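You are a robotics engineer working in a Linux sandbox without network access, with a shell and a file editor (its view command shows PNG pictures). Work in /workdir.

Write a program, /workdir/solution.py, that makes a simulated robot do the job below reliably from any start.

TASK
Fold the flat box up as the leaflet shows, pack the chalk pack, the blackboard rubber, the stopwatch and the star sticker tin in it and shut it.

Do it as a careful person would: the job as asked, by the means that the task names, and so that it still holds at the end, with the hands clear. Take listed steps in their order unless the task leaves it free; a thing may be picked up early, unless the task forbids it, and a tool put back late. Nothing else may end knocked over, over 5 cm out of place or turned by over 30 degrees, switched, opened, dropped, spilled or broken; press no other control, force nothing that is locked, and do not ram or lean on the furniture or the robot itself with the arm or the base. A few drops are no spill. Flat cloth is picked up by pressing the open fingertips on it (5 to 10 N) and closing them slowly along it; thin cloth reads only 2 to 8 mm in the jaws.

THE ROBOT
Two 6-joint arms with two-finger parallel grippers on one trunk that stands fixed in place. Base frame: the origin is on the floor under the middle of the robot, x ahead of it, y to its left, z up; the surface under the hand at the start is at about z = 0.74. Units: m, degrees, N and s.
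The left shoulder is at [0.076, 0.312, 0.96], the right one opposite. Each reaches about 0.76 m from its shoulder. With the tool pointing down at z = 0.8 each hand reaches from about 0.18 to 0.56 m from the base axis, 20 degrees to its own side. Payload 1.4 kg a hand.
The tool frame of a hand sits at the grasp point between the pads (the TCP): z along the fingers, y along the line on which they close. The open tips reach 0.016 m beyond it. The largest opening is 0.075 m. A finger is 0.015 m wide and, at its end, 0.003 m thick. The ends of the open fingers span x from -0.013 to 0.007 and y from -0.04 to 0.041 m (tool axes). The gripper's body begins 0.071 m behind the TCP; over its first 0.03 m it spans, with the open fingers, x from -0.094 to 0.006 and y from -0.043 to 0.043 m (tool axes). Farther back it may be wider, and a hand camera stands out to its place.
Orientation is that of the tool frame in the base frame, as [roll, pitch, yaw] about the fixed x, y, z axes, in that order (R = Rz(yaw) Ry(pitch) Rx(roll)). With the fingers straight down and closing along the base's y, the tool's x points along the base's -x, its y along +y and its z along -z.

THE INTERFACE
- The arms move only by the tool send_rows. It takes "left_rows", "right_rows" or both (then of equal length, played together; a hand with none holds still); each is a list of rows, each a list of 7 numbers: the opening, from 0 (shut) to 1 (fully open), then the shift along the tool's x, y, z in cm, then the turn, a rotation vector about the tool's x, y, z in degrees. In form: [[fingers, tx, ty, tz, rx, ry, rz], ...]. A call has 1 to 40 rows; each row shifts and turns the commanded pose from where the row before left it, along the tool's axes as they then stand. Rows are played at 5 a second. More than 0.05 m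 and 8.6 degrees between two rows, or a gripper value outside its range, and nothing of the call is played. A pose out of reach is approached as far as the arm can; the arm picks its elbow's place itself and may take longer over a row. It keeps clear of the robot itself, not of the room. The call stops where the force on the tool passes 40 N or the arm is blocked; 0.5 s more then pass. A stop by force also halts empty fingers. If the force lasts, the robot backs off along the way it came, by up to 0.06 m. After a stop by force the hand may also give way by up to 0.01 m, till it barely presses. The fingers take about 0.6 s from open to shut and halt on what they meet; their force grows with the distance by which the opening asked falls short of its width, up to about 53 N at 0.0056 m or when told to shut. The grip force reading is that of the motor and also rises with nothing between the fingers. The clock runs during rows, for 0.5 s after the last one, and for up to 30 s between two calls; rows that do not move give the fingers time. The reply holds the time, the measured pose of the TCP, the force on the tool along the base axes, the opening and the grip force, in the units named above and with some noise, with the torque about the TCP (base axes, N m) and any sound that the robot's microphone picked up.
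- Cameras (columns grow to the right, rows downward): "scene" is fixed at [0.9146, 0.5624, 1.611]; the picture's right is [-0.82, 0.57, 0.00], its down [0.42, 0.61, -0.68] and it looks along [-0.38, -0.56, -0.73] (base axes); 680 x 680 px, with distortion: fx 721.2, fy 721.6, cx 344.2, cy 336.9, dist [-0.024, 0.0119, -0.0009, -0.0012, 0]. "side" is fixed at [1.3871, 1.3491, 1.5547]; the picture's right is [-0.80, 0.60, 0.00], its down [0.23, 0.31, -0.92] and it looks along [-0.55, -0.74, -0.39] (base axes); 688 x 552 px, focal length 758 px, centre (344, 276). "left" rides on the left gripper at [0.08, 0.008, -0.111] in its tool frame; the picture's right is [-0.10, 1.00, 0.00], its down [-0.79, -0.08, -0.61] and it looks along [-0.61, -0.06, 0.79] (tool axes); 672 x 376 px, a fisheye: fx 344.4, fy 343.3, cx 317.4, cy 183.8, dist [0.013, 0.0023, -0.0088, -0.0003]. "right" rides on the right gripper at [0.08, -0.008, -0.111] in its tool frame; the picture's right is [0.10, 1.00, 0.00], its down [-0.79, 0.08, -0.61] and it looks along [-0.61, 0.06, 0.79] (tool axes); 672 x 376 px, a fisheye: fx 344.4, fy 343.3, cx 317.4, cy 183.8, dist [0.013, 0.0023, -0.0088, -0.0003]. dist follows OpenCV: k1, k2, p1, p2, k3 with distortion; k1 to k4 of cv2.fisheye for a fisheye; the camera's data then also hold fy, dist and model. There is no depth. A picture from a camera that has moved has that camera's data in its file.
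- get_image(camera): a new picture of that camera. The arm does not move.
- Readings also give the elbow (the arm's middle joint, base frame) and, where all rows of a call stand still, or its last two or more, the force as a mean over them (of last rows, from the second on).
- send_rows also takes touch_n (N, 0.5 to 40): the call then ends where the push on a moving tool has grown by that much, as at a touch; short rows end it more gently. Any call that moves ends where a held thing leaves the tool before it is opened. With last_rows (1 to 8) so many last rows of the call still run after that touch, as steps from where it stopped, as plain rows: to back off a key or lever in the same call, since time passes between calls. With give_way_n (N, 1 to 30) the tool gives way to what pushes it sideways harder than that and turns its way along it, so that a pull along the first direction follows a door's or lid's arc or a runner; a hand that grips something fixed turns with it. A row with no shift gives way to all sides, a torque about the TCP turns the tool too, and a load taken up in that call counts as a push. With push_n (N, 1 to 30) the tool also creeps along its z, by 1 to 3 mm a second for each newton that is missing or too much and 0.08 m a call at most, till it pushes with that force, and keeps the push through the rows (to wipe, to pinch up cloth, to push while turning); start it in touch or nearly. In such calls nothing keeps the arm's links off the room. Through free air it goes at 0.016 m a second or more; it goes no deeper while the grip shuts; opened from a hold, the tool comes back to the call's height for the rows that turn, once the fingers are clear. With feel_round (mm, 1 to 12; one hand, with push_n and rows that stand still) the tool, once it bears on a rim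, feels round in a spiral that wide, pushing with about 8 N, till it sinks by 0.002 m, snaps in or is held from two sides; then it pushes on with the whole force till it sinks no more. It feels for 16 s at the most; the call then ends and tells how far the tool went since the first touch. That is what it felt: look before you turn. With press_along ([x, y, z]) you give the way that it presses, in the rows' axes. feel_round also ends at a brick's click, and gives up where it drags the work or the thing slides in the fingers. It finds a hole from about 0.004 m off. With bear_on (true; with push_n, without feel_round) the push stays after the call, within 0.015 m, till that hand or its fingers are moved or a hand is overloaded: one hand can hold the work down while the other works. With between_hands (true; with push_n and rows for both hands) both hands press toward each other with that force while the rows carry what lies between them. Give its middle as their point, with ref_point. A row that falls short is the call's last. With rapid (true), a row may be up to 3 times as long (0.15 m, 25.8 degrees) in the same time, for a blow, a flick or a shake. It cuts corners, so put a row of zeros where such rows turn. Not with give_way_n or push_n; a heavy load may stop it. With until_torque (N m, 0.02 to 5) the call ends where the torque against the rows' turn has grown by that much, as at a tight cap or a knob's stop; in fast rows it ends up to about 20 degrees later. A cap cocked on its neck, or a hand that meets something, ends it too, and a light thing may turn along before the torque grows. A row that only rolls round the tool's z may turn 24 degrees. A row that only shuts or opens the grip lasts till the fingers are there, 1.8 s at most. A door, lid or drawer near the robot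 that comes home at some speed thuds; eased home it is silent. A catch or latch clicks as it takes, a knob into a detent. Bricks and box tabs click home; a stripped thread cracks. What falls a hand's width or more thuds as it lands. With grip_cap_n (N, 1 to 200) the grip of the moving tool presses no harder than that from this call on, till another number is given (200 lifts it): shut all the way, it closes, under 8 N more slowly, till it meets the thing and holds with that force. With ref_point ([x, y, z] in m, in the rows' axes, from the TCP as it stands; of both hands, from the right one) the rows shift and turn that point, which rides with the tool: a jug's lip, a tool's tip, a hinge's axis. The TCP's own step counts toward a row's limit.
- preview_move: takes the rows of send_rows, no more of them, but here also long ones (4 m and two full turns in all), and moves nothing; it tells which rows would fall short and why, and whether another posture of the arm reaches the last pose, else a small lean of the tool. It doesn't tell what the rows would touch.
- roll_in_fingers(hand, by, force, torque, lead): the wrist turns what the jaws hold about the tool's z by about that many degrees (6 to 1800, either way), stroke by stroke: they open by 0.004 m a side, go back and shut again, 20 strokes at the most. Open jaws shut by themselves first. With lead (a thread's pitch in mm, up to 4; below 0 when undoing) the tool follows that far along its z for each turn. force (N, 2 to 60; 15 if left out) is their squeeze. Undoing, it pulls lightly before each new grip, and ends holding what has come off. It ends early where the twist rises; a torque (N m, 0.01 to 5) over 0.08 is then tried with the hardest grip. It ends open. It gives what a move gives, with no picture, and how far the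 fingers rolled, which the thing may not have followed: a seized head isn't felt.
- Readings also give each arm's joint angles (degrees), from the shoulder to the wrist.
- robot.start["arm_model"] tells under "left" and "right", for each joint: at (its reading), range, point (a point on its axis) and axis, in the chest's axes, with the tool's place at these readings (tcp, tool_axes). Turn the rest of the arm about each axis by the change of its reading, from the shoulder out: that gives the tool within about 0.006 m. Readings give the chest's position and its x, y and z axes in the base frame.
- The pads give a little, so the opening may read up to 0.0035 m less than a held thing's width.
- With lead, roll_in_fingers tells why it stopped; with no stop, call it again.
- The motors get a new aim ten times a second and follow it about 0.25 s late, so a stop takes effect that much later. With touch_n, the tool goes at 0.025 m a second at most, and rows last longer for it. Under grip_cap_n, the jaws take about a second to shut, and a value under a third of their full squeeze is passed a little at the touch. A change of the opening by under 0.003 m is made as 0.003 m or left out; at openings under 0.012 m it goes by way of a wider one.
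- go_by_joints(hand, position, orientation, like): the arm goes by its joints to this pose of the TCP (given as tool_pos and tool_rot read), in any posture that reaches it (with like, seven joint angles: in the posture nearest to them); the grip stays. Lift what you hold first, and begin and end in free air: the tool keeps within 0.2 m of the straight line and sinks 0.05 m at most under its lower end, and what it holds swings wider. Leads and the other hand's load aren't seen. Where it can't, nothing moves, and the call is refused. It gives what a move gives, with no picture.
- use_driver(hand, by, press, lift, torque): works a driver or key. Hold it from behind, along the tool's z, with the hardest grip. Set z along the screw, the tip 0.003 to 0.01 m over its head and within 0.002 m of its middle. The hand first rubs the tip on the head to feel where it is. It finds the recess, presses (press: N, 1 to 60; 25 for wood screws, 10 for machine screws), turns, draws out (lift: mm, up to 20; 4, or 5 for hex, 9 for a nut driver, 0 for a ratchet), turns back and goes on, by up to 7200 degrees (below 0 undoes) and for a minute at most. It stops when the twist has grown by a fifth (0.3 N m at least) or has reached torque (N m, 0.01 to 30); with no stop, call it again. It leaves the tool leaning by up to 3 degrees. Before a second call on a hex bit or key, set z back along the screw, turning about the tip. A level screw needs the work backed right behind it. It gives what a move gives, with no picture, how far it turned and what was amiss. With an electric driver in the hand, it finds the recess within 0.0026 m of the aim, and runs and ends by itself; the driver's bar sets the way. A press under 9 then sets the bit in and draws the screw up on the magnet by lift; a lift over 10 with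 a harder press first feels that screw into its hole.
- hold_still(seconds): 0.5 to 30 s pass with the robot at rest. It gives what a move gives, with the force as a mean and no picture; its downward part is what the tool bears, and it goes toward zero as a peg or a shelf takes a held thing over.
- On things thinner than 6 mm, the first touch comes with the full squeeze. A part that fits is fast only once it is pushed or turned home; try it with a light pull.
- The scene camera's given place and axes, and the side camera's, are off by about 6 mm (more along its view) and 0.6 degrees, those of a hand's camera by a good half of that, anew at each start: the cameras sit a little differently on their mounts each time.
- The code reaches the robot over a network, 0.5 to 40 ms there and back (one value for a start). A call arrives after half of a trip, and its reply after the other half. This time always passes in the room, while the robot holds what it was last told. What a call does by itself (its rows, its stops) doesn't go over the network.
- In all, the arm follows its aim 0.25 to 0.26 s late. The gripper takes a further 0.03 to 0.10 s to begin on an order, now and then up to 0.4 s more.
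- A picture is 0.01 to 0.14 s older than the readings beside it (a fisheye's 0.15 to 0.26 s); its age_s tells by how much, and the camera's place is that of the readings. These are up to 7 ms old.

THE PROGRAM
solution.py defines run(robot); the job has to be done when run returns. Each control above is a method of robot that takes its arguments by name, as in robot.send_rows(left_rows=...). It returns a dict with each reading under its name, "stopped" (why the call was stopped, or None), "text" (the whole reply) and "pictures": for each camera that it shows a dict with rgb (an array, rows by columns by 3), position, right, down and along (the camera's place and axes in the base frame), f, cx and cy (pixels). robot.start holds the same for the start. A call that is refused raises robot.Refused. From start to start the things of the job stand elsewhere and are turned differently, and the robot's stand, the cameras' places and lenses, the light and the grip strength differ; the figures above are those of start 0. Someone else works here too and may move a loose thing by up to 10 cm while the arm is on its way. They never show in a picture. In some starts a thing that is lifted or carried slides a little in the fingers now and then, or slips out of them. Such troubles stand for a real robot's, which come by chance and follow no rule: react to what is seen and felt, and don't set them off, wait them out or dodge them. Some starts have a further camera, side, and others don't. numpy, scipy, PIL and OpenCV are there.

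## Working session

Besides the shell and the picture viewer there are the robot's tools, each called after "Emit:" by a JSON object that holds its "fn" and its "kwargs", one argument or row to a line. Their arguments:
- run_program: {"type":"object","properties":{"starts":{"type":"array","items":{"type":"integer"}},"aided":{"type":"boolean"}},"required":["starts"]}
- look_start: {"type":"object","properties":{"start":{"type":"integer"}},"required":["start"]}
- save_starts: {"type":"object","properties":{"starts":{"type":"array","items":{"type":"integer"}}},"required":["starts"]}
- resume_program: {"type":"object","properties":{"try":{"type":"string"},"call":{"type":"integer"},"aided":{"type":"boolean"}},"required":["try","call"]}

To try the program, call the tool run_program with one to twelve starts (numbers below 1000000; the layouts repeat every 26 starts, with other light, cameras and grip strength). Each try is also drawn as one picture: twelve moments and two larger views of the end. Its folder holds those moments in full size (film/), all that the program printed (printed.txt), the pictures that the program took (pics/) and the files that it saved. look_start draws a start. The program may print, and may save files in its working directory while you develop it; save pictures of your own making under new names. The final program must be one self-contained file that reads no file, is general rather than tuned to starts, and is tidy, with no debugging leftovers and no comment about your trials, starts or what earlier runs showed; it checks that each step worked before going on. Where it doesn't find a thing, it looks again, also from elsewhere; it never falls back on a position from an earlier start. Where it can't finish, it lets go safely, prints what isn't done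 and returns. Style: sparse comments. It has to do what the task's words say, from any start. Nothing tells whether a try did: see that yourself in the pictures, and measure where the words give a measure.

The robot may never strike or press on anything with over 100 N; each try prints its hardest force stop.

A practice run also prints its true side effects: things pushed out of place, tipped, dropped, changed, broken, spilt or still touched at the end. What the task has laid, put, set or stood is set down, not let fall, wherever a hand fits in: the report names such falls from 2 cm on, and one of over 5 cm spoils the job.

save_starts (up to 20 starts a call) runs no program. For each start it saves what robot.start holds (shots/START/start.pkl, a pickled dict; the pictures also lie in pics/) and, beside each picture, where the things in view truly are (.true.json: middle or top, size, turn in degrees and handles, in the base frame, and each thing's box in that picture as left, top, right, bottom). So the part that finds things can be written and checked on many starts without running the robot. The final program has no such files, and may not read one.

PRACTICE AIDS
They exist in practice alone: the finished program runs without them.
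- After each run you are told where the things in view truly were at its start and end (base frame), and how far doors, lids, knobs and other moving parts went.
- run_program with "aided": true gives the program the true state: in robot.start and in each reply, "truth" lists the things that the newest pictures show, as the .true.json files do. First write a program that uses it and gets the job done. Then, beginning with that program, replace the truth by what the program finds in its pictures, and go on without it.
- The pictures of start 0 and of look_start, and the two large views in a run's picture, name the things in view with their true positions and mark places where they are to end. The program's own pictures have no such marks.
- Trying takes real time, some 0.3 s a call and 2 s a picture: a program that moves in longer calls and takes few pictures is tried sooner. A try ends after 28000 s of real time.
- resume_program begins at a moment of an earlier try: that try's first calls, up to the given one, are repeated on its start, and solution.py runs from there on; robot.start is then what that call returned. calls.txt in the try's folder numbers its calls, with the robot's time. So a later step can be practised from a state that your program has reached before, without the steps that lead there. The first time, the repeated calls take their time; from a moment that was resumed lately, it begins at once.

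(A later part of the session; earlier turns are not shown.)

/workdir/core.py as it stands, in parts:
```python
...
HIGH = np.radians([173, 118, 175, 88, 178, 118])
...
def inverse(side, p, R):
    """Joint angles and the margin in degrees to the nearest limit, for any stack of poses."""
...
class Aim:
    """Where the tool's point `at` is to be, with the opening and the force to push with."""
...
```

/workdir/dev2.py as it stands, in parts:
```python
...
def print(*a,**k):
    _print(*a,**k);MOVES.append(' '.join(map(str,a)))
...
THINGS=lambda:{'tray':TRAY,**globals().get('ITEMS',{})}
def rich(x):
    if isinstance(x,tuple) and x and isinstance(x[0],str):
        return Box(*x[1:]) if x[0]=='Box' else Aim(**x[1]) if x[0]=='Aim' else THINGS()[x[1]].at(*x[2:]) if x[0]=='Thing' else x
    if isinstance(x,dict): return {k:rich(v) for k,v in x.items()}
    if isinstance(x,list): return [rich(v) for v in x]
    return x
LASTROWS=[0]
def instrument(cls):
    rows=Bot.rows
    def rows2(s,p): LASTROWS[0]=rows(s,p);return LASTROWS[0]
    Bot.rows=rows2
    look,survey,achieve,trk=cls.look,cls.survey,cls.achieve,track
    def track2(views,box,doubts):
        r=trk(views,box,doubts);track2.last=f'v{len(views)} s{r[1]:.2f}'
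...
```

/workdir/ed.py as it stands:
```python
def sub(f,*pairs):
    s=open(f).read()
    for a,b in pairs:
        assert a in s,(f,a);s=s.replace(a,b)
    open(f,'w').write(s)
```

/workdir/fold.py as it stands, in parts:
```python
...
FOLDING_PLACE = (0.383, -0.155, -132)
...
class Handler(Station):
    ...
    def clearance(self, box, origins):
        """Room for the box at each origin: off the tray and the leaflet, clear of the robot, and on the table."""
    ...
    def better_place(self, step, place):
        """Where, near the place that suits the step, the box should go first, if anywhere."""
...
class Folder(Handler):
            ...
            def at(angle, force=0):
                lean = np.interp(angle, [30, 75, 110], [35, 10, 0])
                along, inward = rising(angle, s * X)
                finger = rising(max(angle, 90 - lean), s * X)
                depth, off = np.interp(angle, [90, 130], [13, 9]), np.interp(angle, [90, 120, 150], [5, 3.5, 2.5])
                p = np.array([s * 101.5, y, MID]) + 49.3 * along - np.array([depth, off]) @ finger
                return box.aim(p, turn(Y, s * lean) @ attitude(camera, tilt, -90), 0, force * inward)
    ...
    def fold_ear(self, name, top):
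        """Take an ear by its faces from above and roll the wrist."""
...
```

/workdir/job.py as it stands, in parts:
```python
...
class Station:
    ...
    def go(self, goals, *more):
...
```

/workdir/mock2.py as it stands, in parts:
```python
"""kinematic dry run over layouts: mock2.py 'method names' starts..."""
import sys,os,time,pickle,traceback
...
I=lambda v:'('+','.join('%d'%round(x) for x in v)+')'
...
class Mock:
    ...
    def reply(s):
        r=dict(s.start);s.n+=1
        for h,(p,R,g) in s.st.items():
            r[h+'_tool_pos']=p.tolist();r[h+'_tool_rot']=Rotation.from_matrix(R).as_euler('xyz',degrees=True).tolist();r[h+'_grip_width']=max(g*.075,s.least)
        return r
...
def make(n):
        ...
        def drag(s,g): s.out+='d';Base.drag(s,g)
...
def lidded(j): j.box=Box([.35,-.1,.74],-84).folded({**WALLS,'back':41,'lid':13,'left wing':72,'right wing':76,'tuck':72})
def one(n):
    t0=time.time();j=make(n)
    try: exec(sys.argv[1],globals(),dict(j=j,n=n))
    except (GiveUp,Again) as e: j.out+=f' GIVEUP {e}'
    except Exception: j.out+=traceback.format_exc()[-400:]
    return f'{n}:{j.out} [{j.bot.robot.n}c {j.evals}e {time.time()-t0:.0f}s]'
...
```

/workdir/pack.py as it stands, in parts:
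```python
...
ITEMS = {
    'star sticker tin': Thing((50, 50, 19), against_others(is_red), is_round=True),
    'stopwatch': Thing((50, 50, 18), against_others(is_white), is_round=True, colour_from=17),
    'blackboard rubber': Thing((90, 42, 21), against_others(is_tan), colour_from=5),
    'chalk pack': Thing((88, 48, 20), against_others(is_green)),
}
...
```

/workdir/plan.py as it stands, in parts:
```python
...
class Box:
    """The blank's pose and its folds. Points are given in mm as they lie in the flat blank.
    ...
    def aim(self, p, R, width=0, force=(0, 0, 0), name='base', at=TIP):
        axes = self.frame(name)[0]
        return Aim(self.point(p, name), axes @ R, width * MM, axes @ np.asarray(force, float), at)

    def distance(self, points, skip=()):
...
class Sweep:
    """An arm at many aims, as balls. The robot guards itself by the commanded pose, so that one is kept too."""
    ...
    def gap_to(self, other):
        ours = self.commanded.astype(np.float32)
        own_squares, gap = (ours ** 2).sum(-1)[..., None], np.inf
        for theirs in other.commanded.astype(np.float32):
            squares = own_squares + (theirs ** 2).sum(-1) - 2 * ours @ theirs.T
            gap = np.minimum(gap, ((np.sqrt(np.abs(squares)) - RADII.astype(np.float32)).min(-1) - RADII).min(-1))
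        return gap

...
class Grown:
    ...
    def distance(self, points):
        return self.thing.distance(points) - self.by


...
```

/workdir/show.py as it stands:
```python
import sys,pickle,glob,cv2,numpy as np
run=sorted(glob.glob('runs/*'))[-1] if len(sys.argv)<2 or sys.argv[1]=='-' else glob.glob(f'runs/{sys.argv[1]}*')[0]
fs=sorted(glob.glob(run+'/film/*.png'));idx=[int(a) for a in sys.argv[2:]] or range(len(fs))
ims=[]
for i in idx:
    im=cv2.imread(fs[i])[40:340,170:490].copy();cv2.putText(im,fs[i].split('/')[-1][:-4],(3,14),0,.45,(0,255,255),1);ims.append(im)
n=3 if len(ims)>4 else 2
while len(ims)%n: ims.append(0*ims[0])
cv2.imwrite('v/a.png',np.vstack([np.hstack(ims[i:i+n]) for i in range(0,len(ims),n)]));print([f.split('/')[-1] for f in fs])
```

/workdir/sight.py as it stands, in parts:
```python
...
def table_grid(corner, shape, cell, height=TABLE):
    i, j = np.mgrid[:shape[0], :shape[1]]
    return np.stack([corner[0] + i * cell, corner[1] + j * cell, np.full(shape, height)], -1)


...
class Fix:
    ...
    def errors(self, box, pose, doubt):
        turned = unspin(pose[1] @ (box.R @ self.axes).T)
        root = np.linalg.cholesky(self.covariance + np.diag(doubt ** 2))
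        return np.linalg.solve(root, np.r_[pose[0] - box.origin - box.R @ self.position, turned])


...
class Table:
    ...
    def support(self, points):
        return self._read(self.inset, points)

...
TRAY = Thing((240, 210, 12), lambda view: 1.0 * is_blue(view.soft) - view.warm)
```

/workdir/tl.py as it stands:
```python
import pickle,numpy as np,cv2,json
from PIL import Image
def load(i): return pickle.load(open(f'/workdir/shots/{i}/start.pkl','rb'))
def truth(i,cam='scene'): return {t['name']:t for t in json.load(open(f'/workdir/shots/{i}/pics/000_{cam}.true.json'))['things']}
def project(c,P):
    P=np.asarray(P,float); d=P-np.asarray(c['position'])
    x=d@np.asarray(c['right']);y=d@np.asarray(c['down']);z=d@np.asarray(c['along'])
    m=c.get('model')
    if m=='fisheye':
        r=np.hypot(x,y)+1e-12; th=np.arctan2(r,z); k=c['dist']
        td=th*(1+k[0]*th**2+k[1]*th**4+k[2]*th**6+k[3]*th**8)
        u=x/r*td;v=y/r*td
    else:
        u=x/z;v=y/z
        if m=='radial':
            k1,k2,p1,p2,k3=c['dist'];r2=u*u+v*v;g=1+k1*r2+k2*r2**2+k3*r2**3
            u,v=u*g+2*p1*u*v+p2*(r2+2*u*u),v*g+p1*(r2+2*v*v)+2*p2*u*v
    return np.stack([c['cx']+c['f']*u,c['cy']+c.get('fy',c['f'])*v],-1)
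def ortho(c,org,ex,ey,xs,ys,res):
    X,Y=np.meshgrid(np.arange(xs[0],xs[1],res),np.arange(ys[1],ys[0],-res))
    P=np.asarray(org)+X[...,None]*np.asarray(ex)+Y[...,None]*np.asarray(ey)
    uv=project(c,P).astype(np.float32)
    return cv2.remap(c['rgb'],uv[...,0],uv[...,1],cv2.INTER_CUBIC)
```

```bash
cd /workdir && for s in 0 14; do awk '/up the back wall/{f=1} f' runs/074_start$s/moves.txt | cut -c1-170 | head -$((s==0?32:15)); echo; done
```

```text
folding up the back wall at (375,-147,225)
    right 20 29 7
    right 20 29 7
  . #676 d(-8,4)+0 |l (-75,-85,89) F(-2,-8,0) w36
  . #678 d(-8,4)+0 |r (168,239,87) F(0,-8,0) w0
  . #682 d(-8,4)+0 |l (-74,-84,25) F(0,0,2) w36
  . #684 d(-8,3)+1 |l (-74,-85,22) F(0,-1,0) w9
  . #686 d(-8,3)+1 |l (-74,-85,21) F(0,-1,1) w9 |r (161,239,5) F(-1,1,0) w0
  . #688 d(-11,-1)+1 tilt7 |l (-77,-92,49) F(1,7,-2) w9
  . #690 d(-19,-1)+3 tilt7 |l (-80,-94,50) F(1,5,-1) w9 |r (129,243,4) F(3,-4,2) w0
  . #692 d(-15,2)+3 lid=0 |l (-77,-89,20) F(-1,-7,11) w9
  . #694 d(-15,2)+3 B=-0 |l (-77,-89,20) F(0,-3,12) w9 |r (110,34,140) F(-2,3,0) w0
  . #695 d(-15,2)+3 B=-0 |l (-77,-89,20) F(-1,-3,11) w9
  . #697 d(-15,2)+2 |l (-77,-89,20) F(-1,-3,11) w9 |r (162,203,138) F(0,-1,-2) w0
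  . #699 d(-15,2)+2 |l (-77,-84,78) F(0,7,-1) w29
  look v3 s0.80 #704 t964 d(-9,3)+0 B=1/-0? lid=-1/0?
    right 20 29 7
    right 20 29 7
  . #706 d(-9,3)+0 |l (-76,-85,87) F(0,7,0) w36
  . #708 d(-9,3)+0 |r (170,238,86) F(1,-2,1) w0
  . #712 d(-9,3)+0 |l (-76,-84,24) F(1,3,0) w36
  . #714 d(-9,5)+0 |l (-75,-84,24) F(0,-1,2) w9
  . #716 d(-9,5)+0 |l (-75,-84,24) F(1,0,1) w9 |r (161,239,5) F(-1,1,3) w0
  . #718 d(-13,-3)+0 tilt6 |l (-77,-93,51) F(0,9,-2) w9
  . #720 d(-20,-2)+3 tilt6 |l (-81,-95,50) F(0,3,-1) w9 |r (128,242,4) F(4,-4,2) w0
  . #722 d(-16,2)+2 lid=2 |l (-78,-89,22) F(-2,-8,12) w9
  . #724 d(-17,4)+3 B=8 |l (-77,-89,22) F(0,-5,11) w9 |r (110,34,140) F(-2,4,1) w0
  . #725 d(-17,4)+3 B=8 |l (-77,-89,22) F(-1,-4,11) w9
  . #727 d(-17,3)+3 |l (-77,-89,22) F(-1,-4,13) w9 |r (162,203,138) F(-1,1,-2) w0
  . #729 d(-15,3)+2 |l (-78,-84,79) F(1,7,-2) w30
  look v3 s0.80 #734 t1000 d(-8,4)+1 B=8/8? lid=-3/2?
    right 20 29 7

folding up the back wall at (378,-161,224)
    right 20 29 6
    right 20 29 6
  . #518 d(-2,4)-0 |l (-75,-85,90) F(-2,-10,-1) w36
  . #520 d(-2,4)-1 |r (170,244,88) F(0,-3,0) w0
  . #524 d(-2,4)-1 |l (-75,-83,25) F(0,-1,1) w36
  . #526 d(-2,4)-1 |l (-75,-84,24) F(-1,-1,3) w9
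  . #528 d(-2,4)-1 |l (-75,-84,24) F(1,-1,1) w9 |r (162,241,7) F(0,1,3) w0
  . #530 d(-4,-3)-1 tilt6 |l (-76,-92,49) F(0,8,-1) w9
  . #532 d(-6,-3)+0 tilt6 |l (-77,-92,49) F(0,6,-2) w9 |r (123,242,6) F(1,-1,0) w0
  . #534 d(-5,5)+0 lid=7 |l (-75,-84,22) F(-1,-4,11) w9
  . #536 d(-3,3)-1 lid=21 |l (-74,-85,21) F(-2,-4,14) w9 |r (104,52,146) F(-1,8,1) w0
  . #537 d(-3,3)-2 lid=21 |l (-74,-85,21) F(-1,-4,12) w9
  . #539 d(-3,3)-2 lid=8 |l (-74,-85,21) F(-1,-3,12) w9 |r (162,203,138) F(0,0,-3) w0
  . #541 d(-3,3)-2 lid=8 |l (-75,-84,78) F(1,2,-2) w30
```

```bash
cd /workdir
grep -v '^  \.' runs/074_start1/moves.txt | sed -n '3,200p' | cut -c1-120 | tail -22; grep -A14 '#274' runs/074_start1/moves.txt | cut -c1-150; python show.py 074_start1 2>&1 | tail -1
```

```text
    right -41 16 2
    right -42 6 3
    right -46 16 2
    right -37 15 2
    right -35 14 2
    right -25 16 2
    right -40 16 2
    right -38 16 2
    right -35 16 2
    right -45 15 2
    right -44 16 2
    right -42 13 2
    right -46 8 3
    right -43 6 3
    right -38 16 2
    right -32 16 2
    right -41 16 2
    right -33 10 2
    right -15 14 2
    right -43 16 2
    right -39 12 2
    right -16 16 2
  look v3 s0.88 #274 t291 d(4,2)-1
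    right -2 16 2
  . #276 d(4,2)-1 |l (-126,-49,78) F(3,-15,-1) w0
  . #278 d(4,2)-1 |r (122,55,77) F(-3,2,-1) w75
  . #282 d(4,2)-1 |l (-123,-47,1) F(1,-7,6) w0
  . #284 d(4,2)-1 |l (-123,-48,-2) F(-1,6,20) w0
  . #286 d(4,2)-1 Ls=-0 Rs=-0 |l (-123,-49,-2) F(-1,4,19) w0 |r (146,56,0) F(11,-1,1) w75
  . #288 d(4,2)-1 Ls=-0 Rs=1 |l (-123,-49,-2) F(-1,4,20) w0 |r (141,55,126) F(-3,2,1) w75
  . #290 d(4,2)-1 Ls=-0 Rs=-0 |l (-123,-49,-2) F(0,4,19) w0 |r (17,54,187) F(-3,3,1) w0
  . #292 d(4,2)-1 Ls=0 Rs=-0 |l (-172,-54,88) F(4,-10,-1) w0 |r (17,54,187) F(-2,2,1) w0
  . #294 d(4,2)-1 Ls=0 Rs=-0 |r (110,54,10) F(3,-1,3) w0
  . #295 d(4,2)-1 Ls=0 Rs=-0 |r (110,54,10) F(0,-1,2) w0
  . #297 d(4,2)-1 Ls=0 Rs=-0 |r (109,57,73) F(-1,-1,-2) w36
  . #304 d(6,2)-1 Ls=0 Rs=-0 |l (-375,-488,204) F(-5,2,1) w0
  . #306 d(6,2)-1 Ls=0 Rs=-0 |r (42,77,203) F(2,1,-2) w36
['00_0s.png', '01_99s.png', '02_191s.png', '03_488s.png', '04_736s.png', '05_853s.png', '06_1060s.png', '07_1128s.png', '08_1175s.png', '09_1249s.png', '10_1277s.png', '11_1395s.png']
```

View /workdir/v/a.png

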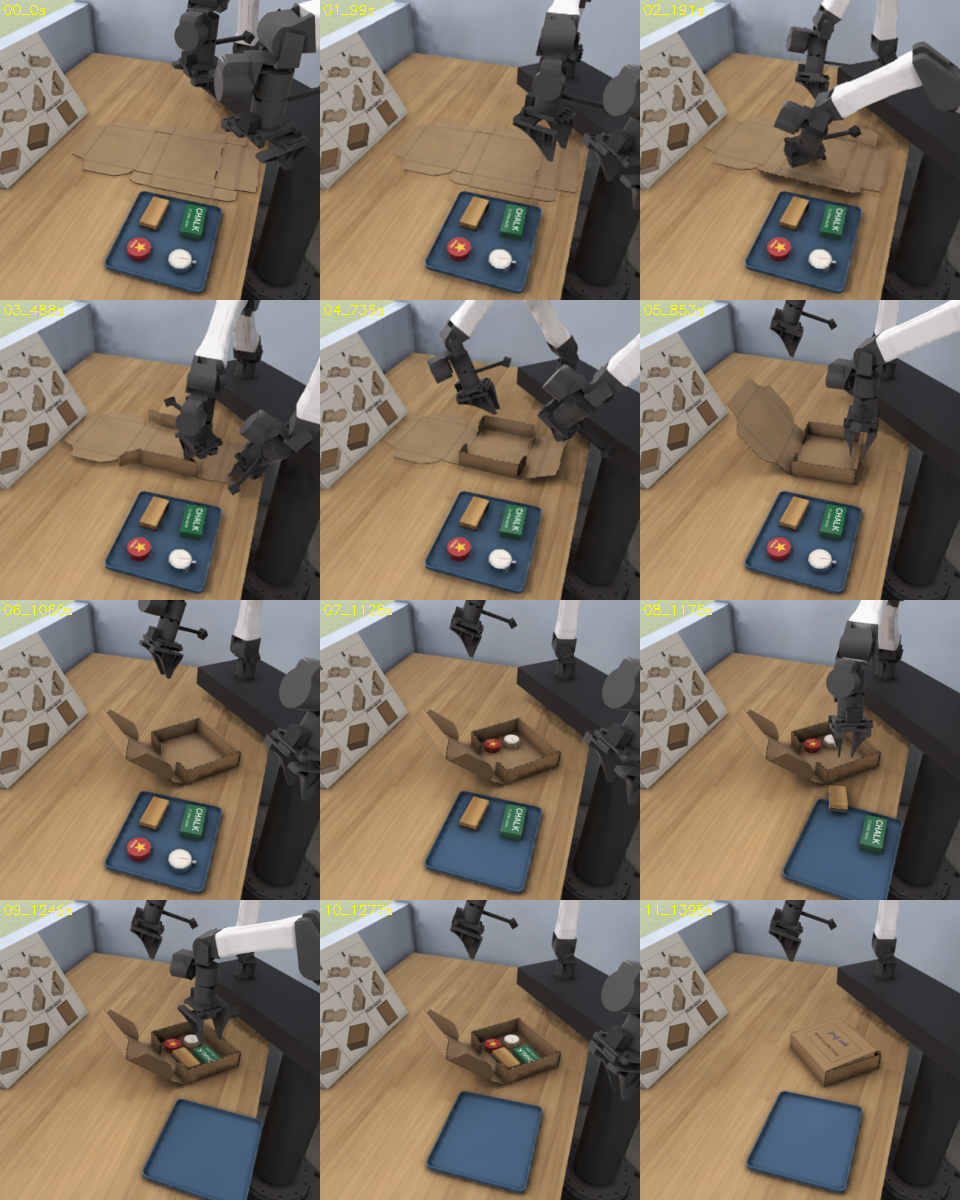

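```bash
cd /workdir && for s in 1 14 6 0 10 20 24; do echo "s$s $(grep -m1 -A1 '^survey' runs/074_start$s/moves.txt | head -1)"; awk '/^folding up the right side/{exit} /r \(1[45][0-9],[-0-9]*,-?[0-4]\) .* w75/{print; getline; print}' runs/074_start$s/moves.txt | sed 's/|l [^|]*//' | cut -c1-100; done; cat show.py | head -4
```

```text
s1 survey (279,-237,207) #86 t105 d(4,2)-0
  . #286 d(4,2)-1 Ls=-0 Rs=-0 |r (146,56,0) F(11,-1,1) w75
  . #288 d(4,2)-1 Ls=-0 Rs=1 |r (141,55,126) F(-3,2,1) w75
  . #323 d(6,2)-1 Ls=0 Rs=-0 |r (147,53,0) F(9,2,0) w75
  . #325 d(6,2)-0 Ls=-0 Rs=1 |r (141,55,126) F(-4,3,0) w75
  . #351 d(6,1)-1 Ls=0 Rs=-0 |r (148,53,0) F(7,0,3) w75
  . #353 d(6,1)-0 Ls=0 Rs=1 |r (141,54,126) F(-4,2,0) w75
s14 survey (361,-110,228) #84 t109 d(-1,4)-0
  . #119 d(-2,3)-0 Ls=-0 Rs=-0 |r (147,56,1) F(7,0,3) w75
  . #121 d(-2,4)+0 Ls=1 Rs=0 |r (143,56,127) F(-3,2,1) w74
s6 survey (341,-204,286) #84 t109 d(-6,-1)+1
  . #213 d(-2,-7)+1 Ls=-0 Rs=-0 |r (148,26,0) F(10,-3,3) w75
  . #215 d(-1,-6)+1 tilt2 Ls=2 Rs=0 |r (144,30,126) F(-3,1,1) w75
s0 survey (302,-119,225) #96 t123 d(-7,4)+1
  . #269 d(-7,3)+1 Ls=0 Rs=0 |r (149,52,1) F(10,-1,0) w75
  . #271 d(-7,5)+1 tilt3 Ls=2 Rs=0 |r (141,52,126) F(-4,2,1) w75
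s10 survey (476,-224,233) #84 t104 d(5,-8)-0
  . #119 d(5,-7)-0 Ls=0 Rs=-0 |r (147,28,0) F(10,-2,1) w75
  . #121 d(6,-8)+0 Ls=1 Rs=0 |r (143,31,126) F(-4,3,0) w75
s20 survey (374,-199,203) #84 t106 d(7,2)-1
  . #257 d(7,1)-1 Ls=-0 Rs=-0 |r (148,54,1) F(9,1,3) w75
  . #259 d(8,1)-1 Ls=1 Rs=0 |r (143,56,125) F(-4,3,0) w75
s24 survey (380,-266,277) #84 t106 d(-8,-4)+1
  . #299 d(-9,-5)+1 Ls=-0 Rs=-0 |r (145,-1,0) F(9,2,4) w75
  . #301 d(-9,-5)+0 Ls=1 Rs=0 |r (143,-1,125) F(-3,-6,0) w75
import sys,pickle,glob,cv2,numpy as np
run=sorted(glob.glob('runs/*'))[-1] if len(sys.argv)<2 or sys.argv[1]=='-' else glob.glob(f'runs/{sys.argv[1]}*')[0]
fs=sorted(glob.glob(run+'/film/*.png'));idx=[int(a) for a in sys.argv[2:]] or range(len(fs))
ims=[]
```

```bash
cd /workdir && sed -i "s/glob.glob(f'runs\/{sys.argv\[1\]}\*')\[0\]/sorted(glob.glob(f'runs\/{sys.argv[1]}*'))[0]/" show.py && grep -n "^def \|^class " steps.py | tr '\n' ' ' | cut -c1-900; echo; for r in 060_start14 067_start14 072_start6; do grep -h -A3 -m1 'r (1[45][0-9],[-0-9]*,-\?[0-4]) .* w75' runs/$r/moves.txt runs/$r/printed.txt 2>/dev/null | sed 's/|l [^|]*//' | cut -c1-110 | head -3; done
```

```text
2:def hold(b,arm,p,R,N=24): 4:def unhold(arm,h=.09): 6:def push(b,hinge,out,L,th,R0,F,h=13,lean=None): 11:def finger_points(): 16:def touch(b,p,n,R,up,room,F): 20:def ear(b,s,sy,ths,ph,R,F,r=33,depth=14): 24:def pick_holder(b,arm,sweep,spots,boxes,N=12): 31:def press(a,N=24): return [a.but(.012*Z),a,a.but(force=-N*Z)] 32:def ear_plans(b,k,top): 45:def fold_ear(b,k,goal=135): 63:def yz(b,y,z,a,w,finger,cam,F=(0,0),g=None): 67:def front_plan(b,cam): 91:def fold_front(b): 103:def about(aim,p,axis,deg): 105:def crease_front(b,top=50): 118:def fold_front(b): 134:def bear(b,arm,spot,N): 140:def side_plan(b,k,cam,y,top,lean0=10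): 148:def overfold(b,k,top=152,F=22): 166:def snd(b): return [l for l in b.reply['text'].split('\n') if 'click' in l or 'sound' in l or 'heard' in l] 167:def moved(aim,old,new): 169:def raise_back(b,top=65): 188:def carry(b,arm,origin,yaw): 192:def face_grip(k,p,e,t,flip

  . #119 t157 d(-2,5)+0 |r (148,54,1) F(10,-3,4) w75
  . #121 t160 d(-1,6)+1 |r (143,55,126) F(-3,2,0) w74
  . #123 t167 d(-45,2)+0 tilt55 Ls=53 Rs=4 B=12 |r (22,52,183) F(-3,3,0) w2
```

```bash
cd /workdir
for s in 1 14 6 0 10 20 24; do grep -m1 'r (1[45][0-9],[-0-9]*,-\?[0-4]) .* w75' runs/074_start$s/moves.txt | grep -o '|l ([^)]*)' | tr '\n' ' '; done; echo
python - <<'E'
from ed import sub
sub('mock2.py',("def one(n):\n    t0=time.time();j=make(n)\n",'''def rich(x):
    if isinstance(x,tuple) and x and isinstance(x[0],str):
        return Box(*x[1:]) if x[0]=='Box' else Aim(**x[1]) if x[0]=='Aim' else {'tray':TRAY,**ITEMS}[x[1]].at(*x[2:]) if x[0]=='Thing' else x
    if isinstance(x,dict): return {k:rich(v) for k,v in x.items()}
    if isinstance(x,list): return [rich(v) for v in x]
    return x
def state(j,run,call):
    d=pickle.load(open(f'/workdir/runs/{run}/state.pkl','rb'));st=rich(pickle.loads(d['states'][call]));vars(j).update(st['job']);j.tray=TRAY.at(*st['job']['tray']);vars(j.table).update(d['table'])
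    for a,v in zip(j.arms,st['arms']): vars(a).update(v);j.bot.robot.st[a.name]=[*a.command,a.aim.width/.075]
    j.bot.reply=j.bot.robot.reply()
def one(n):
    t0=time.time();j=make(n)
'''))
E
grep -v '^  \.' runs/074_start24/moves.txt | grep -v '^    \(left\|right\) -\?[0-9]' | head -22 | cut -c1-170
cat > /tmp/a.py <<'E'
state(j,'074_start24',258)
go=j.go
def g(goals,*m):
    s={a:Sweep(a,[x]) for a,x in goals.items()};print([(I(np.degrees(inverse(a.side,x.tcp,x.R)[0])),I(1000*x.p)) for a,x in goals.items()],s[j.left].gap_to(s[j.right]));go(goals,*m)
j.go=g
j.drag(j.better_place(j.lift_blank,FOLDING_PLACE))
E
export OMP_NUM_THREADS=1 OPENBLAS_NUM_THREADS=1; sed -i 's/exec(sys.argv\[1\],globals(),dict(j=j,n=n))/exec(sys.argv[1],dict(globals(),j=j,n=n))/' mock2.py; python mock2.py "$(cat /tmp/a.py)" 24
```

```text
|l (-123,-49,-2) |l (-125,-50,-2) |l (-128,-4,-1) |l (-126,-45,-1) |l (-121,-50,-4) |l (-125,-6,-6) |l (-142,50,0) 
survey (380,-266,277) #84 t106 d(-8,-4)+1
lifting the blank at (380,-266,277)
    left hand : row 25, 26 (row 25:  meet the other arm [('(5,-1,114,48,90,0)', 76, 393)] ['(5,-1,114,48,90,0)', '(3,67,38,76,88,58)']
    left hand : row 25, 26 (row 25:  meet the other arm [('(5,-1,114,48,90,0)', 76, 393)] ['(5,-1,114,48,90,0)', '(3,67,38,76,88,58)']
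    left hand : row 25, 26 (row 25:  meet the other arm [('(5,-1,114,48,90,0)', 76, 393)] ['(5,-1,114,48,90,0)', '(3,67,38,76,88,58)']
    left hand : row 25, 26 (row 25:  meet the other arm [('(5,-1,114,48,90,0)', 76, 393)] ['(5,-1,114,48,90,0)', '(3,67,38,76,88,58)']
    no free way for the arms
  look v2 s0.91 #113 t169 d(-9,-5)+1
    left hand : row 25, 26 (row 25:  meet the other arm [('(5,-1,114,48,90,0)', 76, 393)] ['(5,-1,114,48,90,0)', '(3,67,37,77,88,58)']
    left hand : row 25, 26 (row 25:  meet the other arm [('(5,-1,114,48,90,0)', 76, 393)] ['(5,-1,114,48,90,0)', '(3,67,37,77,88,58)']
    left hand : row 25, 26 (row 25:  meet the other arm [('(5,-1,114,48,90,0)', 76, 393)] ['(5,-1,114,48,90,0)', '(3,67,37,77,88,58)']
    left hand : row 25, 26 (row 25:  meet the other arm [('(5,-1,114,48,90,0)', 76, 393)] ['(5,-1,114,48,90,0)', '(3,67,37,77,88,58)']
    no free way for the arms
  look v2 s0.91 #142 t222 d(-9,-5)+1
    left hand : row 25, 26 (row 25:  meet the other arm [('(5,-1,114,48,90,0)', 76, 393)] ['(5,-1,114,48,90,0)', '(3,67,37,77,88,58)']
    left hand : row 25, 26 (row 25:  meet the other arm [('(5,-1,114,48,90,0)', 76, 393)] ['(5,-1,114,48,90,0)', '(3,67,37,77,88,58)']
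    left hand : row 25, 26 (row 25:  meet the other arm [('(5,-1,114,48,90,0)', 76, 393)] ['(5,-1,114,48,90,0)', '(3,67,37,77,88,58)']
    left hand : row 25, 26 (row 25:  meet the other arm [('(5,-1,114,48,90,0)', 76, 393)] ['(5,-1,114,48,90,0)', '(3,67,37,77,88,58)']
    no free way for the arms
  look v2 s0.89 #171 t276 d(-9,-5)+1
    left hand : row 25, 26 (row 25:  meet the other arm [('(5,-1,114,48,90,0)', 76, 393)] ['(5,-1,114,48,90,0)', '(3,67,37,77,88,58)']
    left hand : row 25, 26 (row 25:  meet the other arm [('(5,-1,114,48,90,0)', 76, 393)] ['(5,-1,114,48,90,0)', '(3,67,37,77,88,58)']
24:d [21c 2e 2s]
[('(67,52,73,26,93,-54)', '(322,-203,803)'), ('(2,67,38,75,90,57)', '(550,-244,803)')] [-0.01618279]
```

```bash
cd /workdir && export OMP_NUM_THREADS=1 OPENBLAS_NUM_THREADS=1; cat > /tmp/a.py <<'E'
state(j,'074_start10',415)
print([np.degrees(a.errors[:6]).round(1) for a in j.arms], j.tray.origin, j.tray.yaw)
note=j.note
def nt(*w): j.last=w
j.note=nt
step=lambda:j.fold_ear('left back ear',153)
here=j.box
for yaw in (-165,-155,-145,-135,-120,-105):
    row=''
    for x,y in((.34,-.13),(.36,-.1),(.38,-.16),(.40,-.12),(.40,-.2),(.44,-.16)):
        j.box=here.at([x,y,.74],yaw);r=next(step());row+=f' {j.last[0][0]}{1000*r:4.0f}/{1000*j.clearance(j.box,j.box.origin[None])[0]:4.0f}'
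    print(yaw,row)
j.box=here
g=table_grid([.1,-.6],(16,30),.04);print('\n'.join(''.join('T' if j.tray.distance(p)<.005 else '#' if j.table.distance(p)<.005 else '.' if j.table.support(p)>0 else ' ' for p in r[::-1]) for r in g[::-1]))
E
python mock2.py "$(cat /tmp/a.py)" 10
```

```text
10: [5c 0e 6s]
[array([-0.4,  0.8, -0.7, -1.2,  0.4,  1.8]), array([ 0.5, -0.4,  0.3, -2.7,  1.8,  0.1])] [0.471 0.156 0.74 ] 43.0
-165  r  20/ -32 r  20/ -32 r  17/ -32 r  20/ -32 r   6/  -8 r  15/ -32
-155  r  12/ -40 r  18/ -32 r   2/   2 r  10/ -32 r  -9/  14 r  -1/ -32
-145  r  -3/ -45 r   2/ -25 r -13/  -4 r  -6/ -32 r -24/  20 r -17/ -32
-135  r -17/ -45 r -13/ -25 r -28/  -5 r -21/   8 r -39/  20 r -32/   9
-120  r -39/ -37 r -35/ -17 r -50/   4 r -44/  16 r -61/  24 r -55/  34
-105  r -61/ -33 r -58/ -13 r -72/   7 r -66/  17 r -83/  27 r -78/  23
######........................
####..........................
####......T...................
    .....TTT..................
    ....TTTTT.................
    ...TTTTTTT................
    ...TTTTTTTT...............
    ....TTTTTT................
    .....TTTT.................
    ......TT..................
    ..........................
     .........................
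                              
                              
                              
                              
```

```bash
cd /workdir && cat sc.py
```

```text
import sys;sys.argv=['','']
from mock2 import *
LID={'back':41,'lid':13}
ST={'back':({},lambda j:j.raise_back()),'lw':(LID,lambda j:j.fold_flap('left wing')),'rw':({**LID,'left wing':72},lambda j:j.fold_flap('right wing')),
'tk':({**LID,'left wing':72,'right wing':76},lambda j:j.fold_flap('tuck')),'cr':({**LID,'left wing':72,'right wing':76,'tuck':72},lambda j:j.crease_lid()),'sh':({'back':46,'lid':20,'left wing':72,'right wing':76,'tuck':72},lambda j:j.shut_lid())}
def f(k):
    j=make(6);j.tray=TRAY.at((.9,.9,.74),0);out=k+'\n';a,st=ST[k]
    for yaw in(-70,-85,-100,-115,-130):
        out+=f'{yaw:5}'
        for x in(.31,.35,.39):
            out+=' |'
            for y in(-.04,-.08,-.12,-.16):
                j.box=Box([x,y,.74],yaw).folded({**WALLS,**a});out+=f'{1000*next(st(j)):4.0f}'
        out+='\n'
    return out
with Pool(2) as p: print(*p.map(f,ST),sep='')
```

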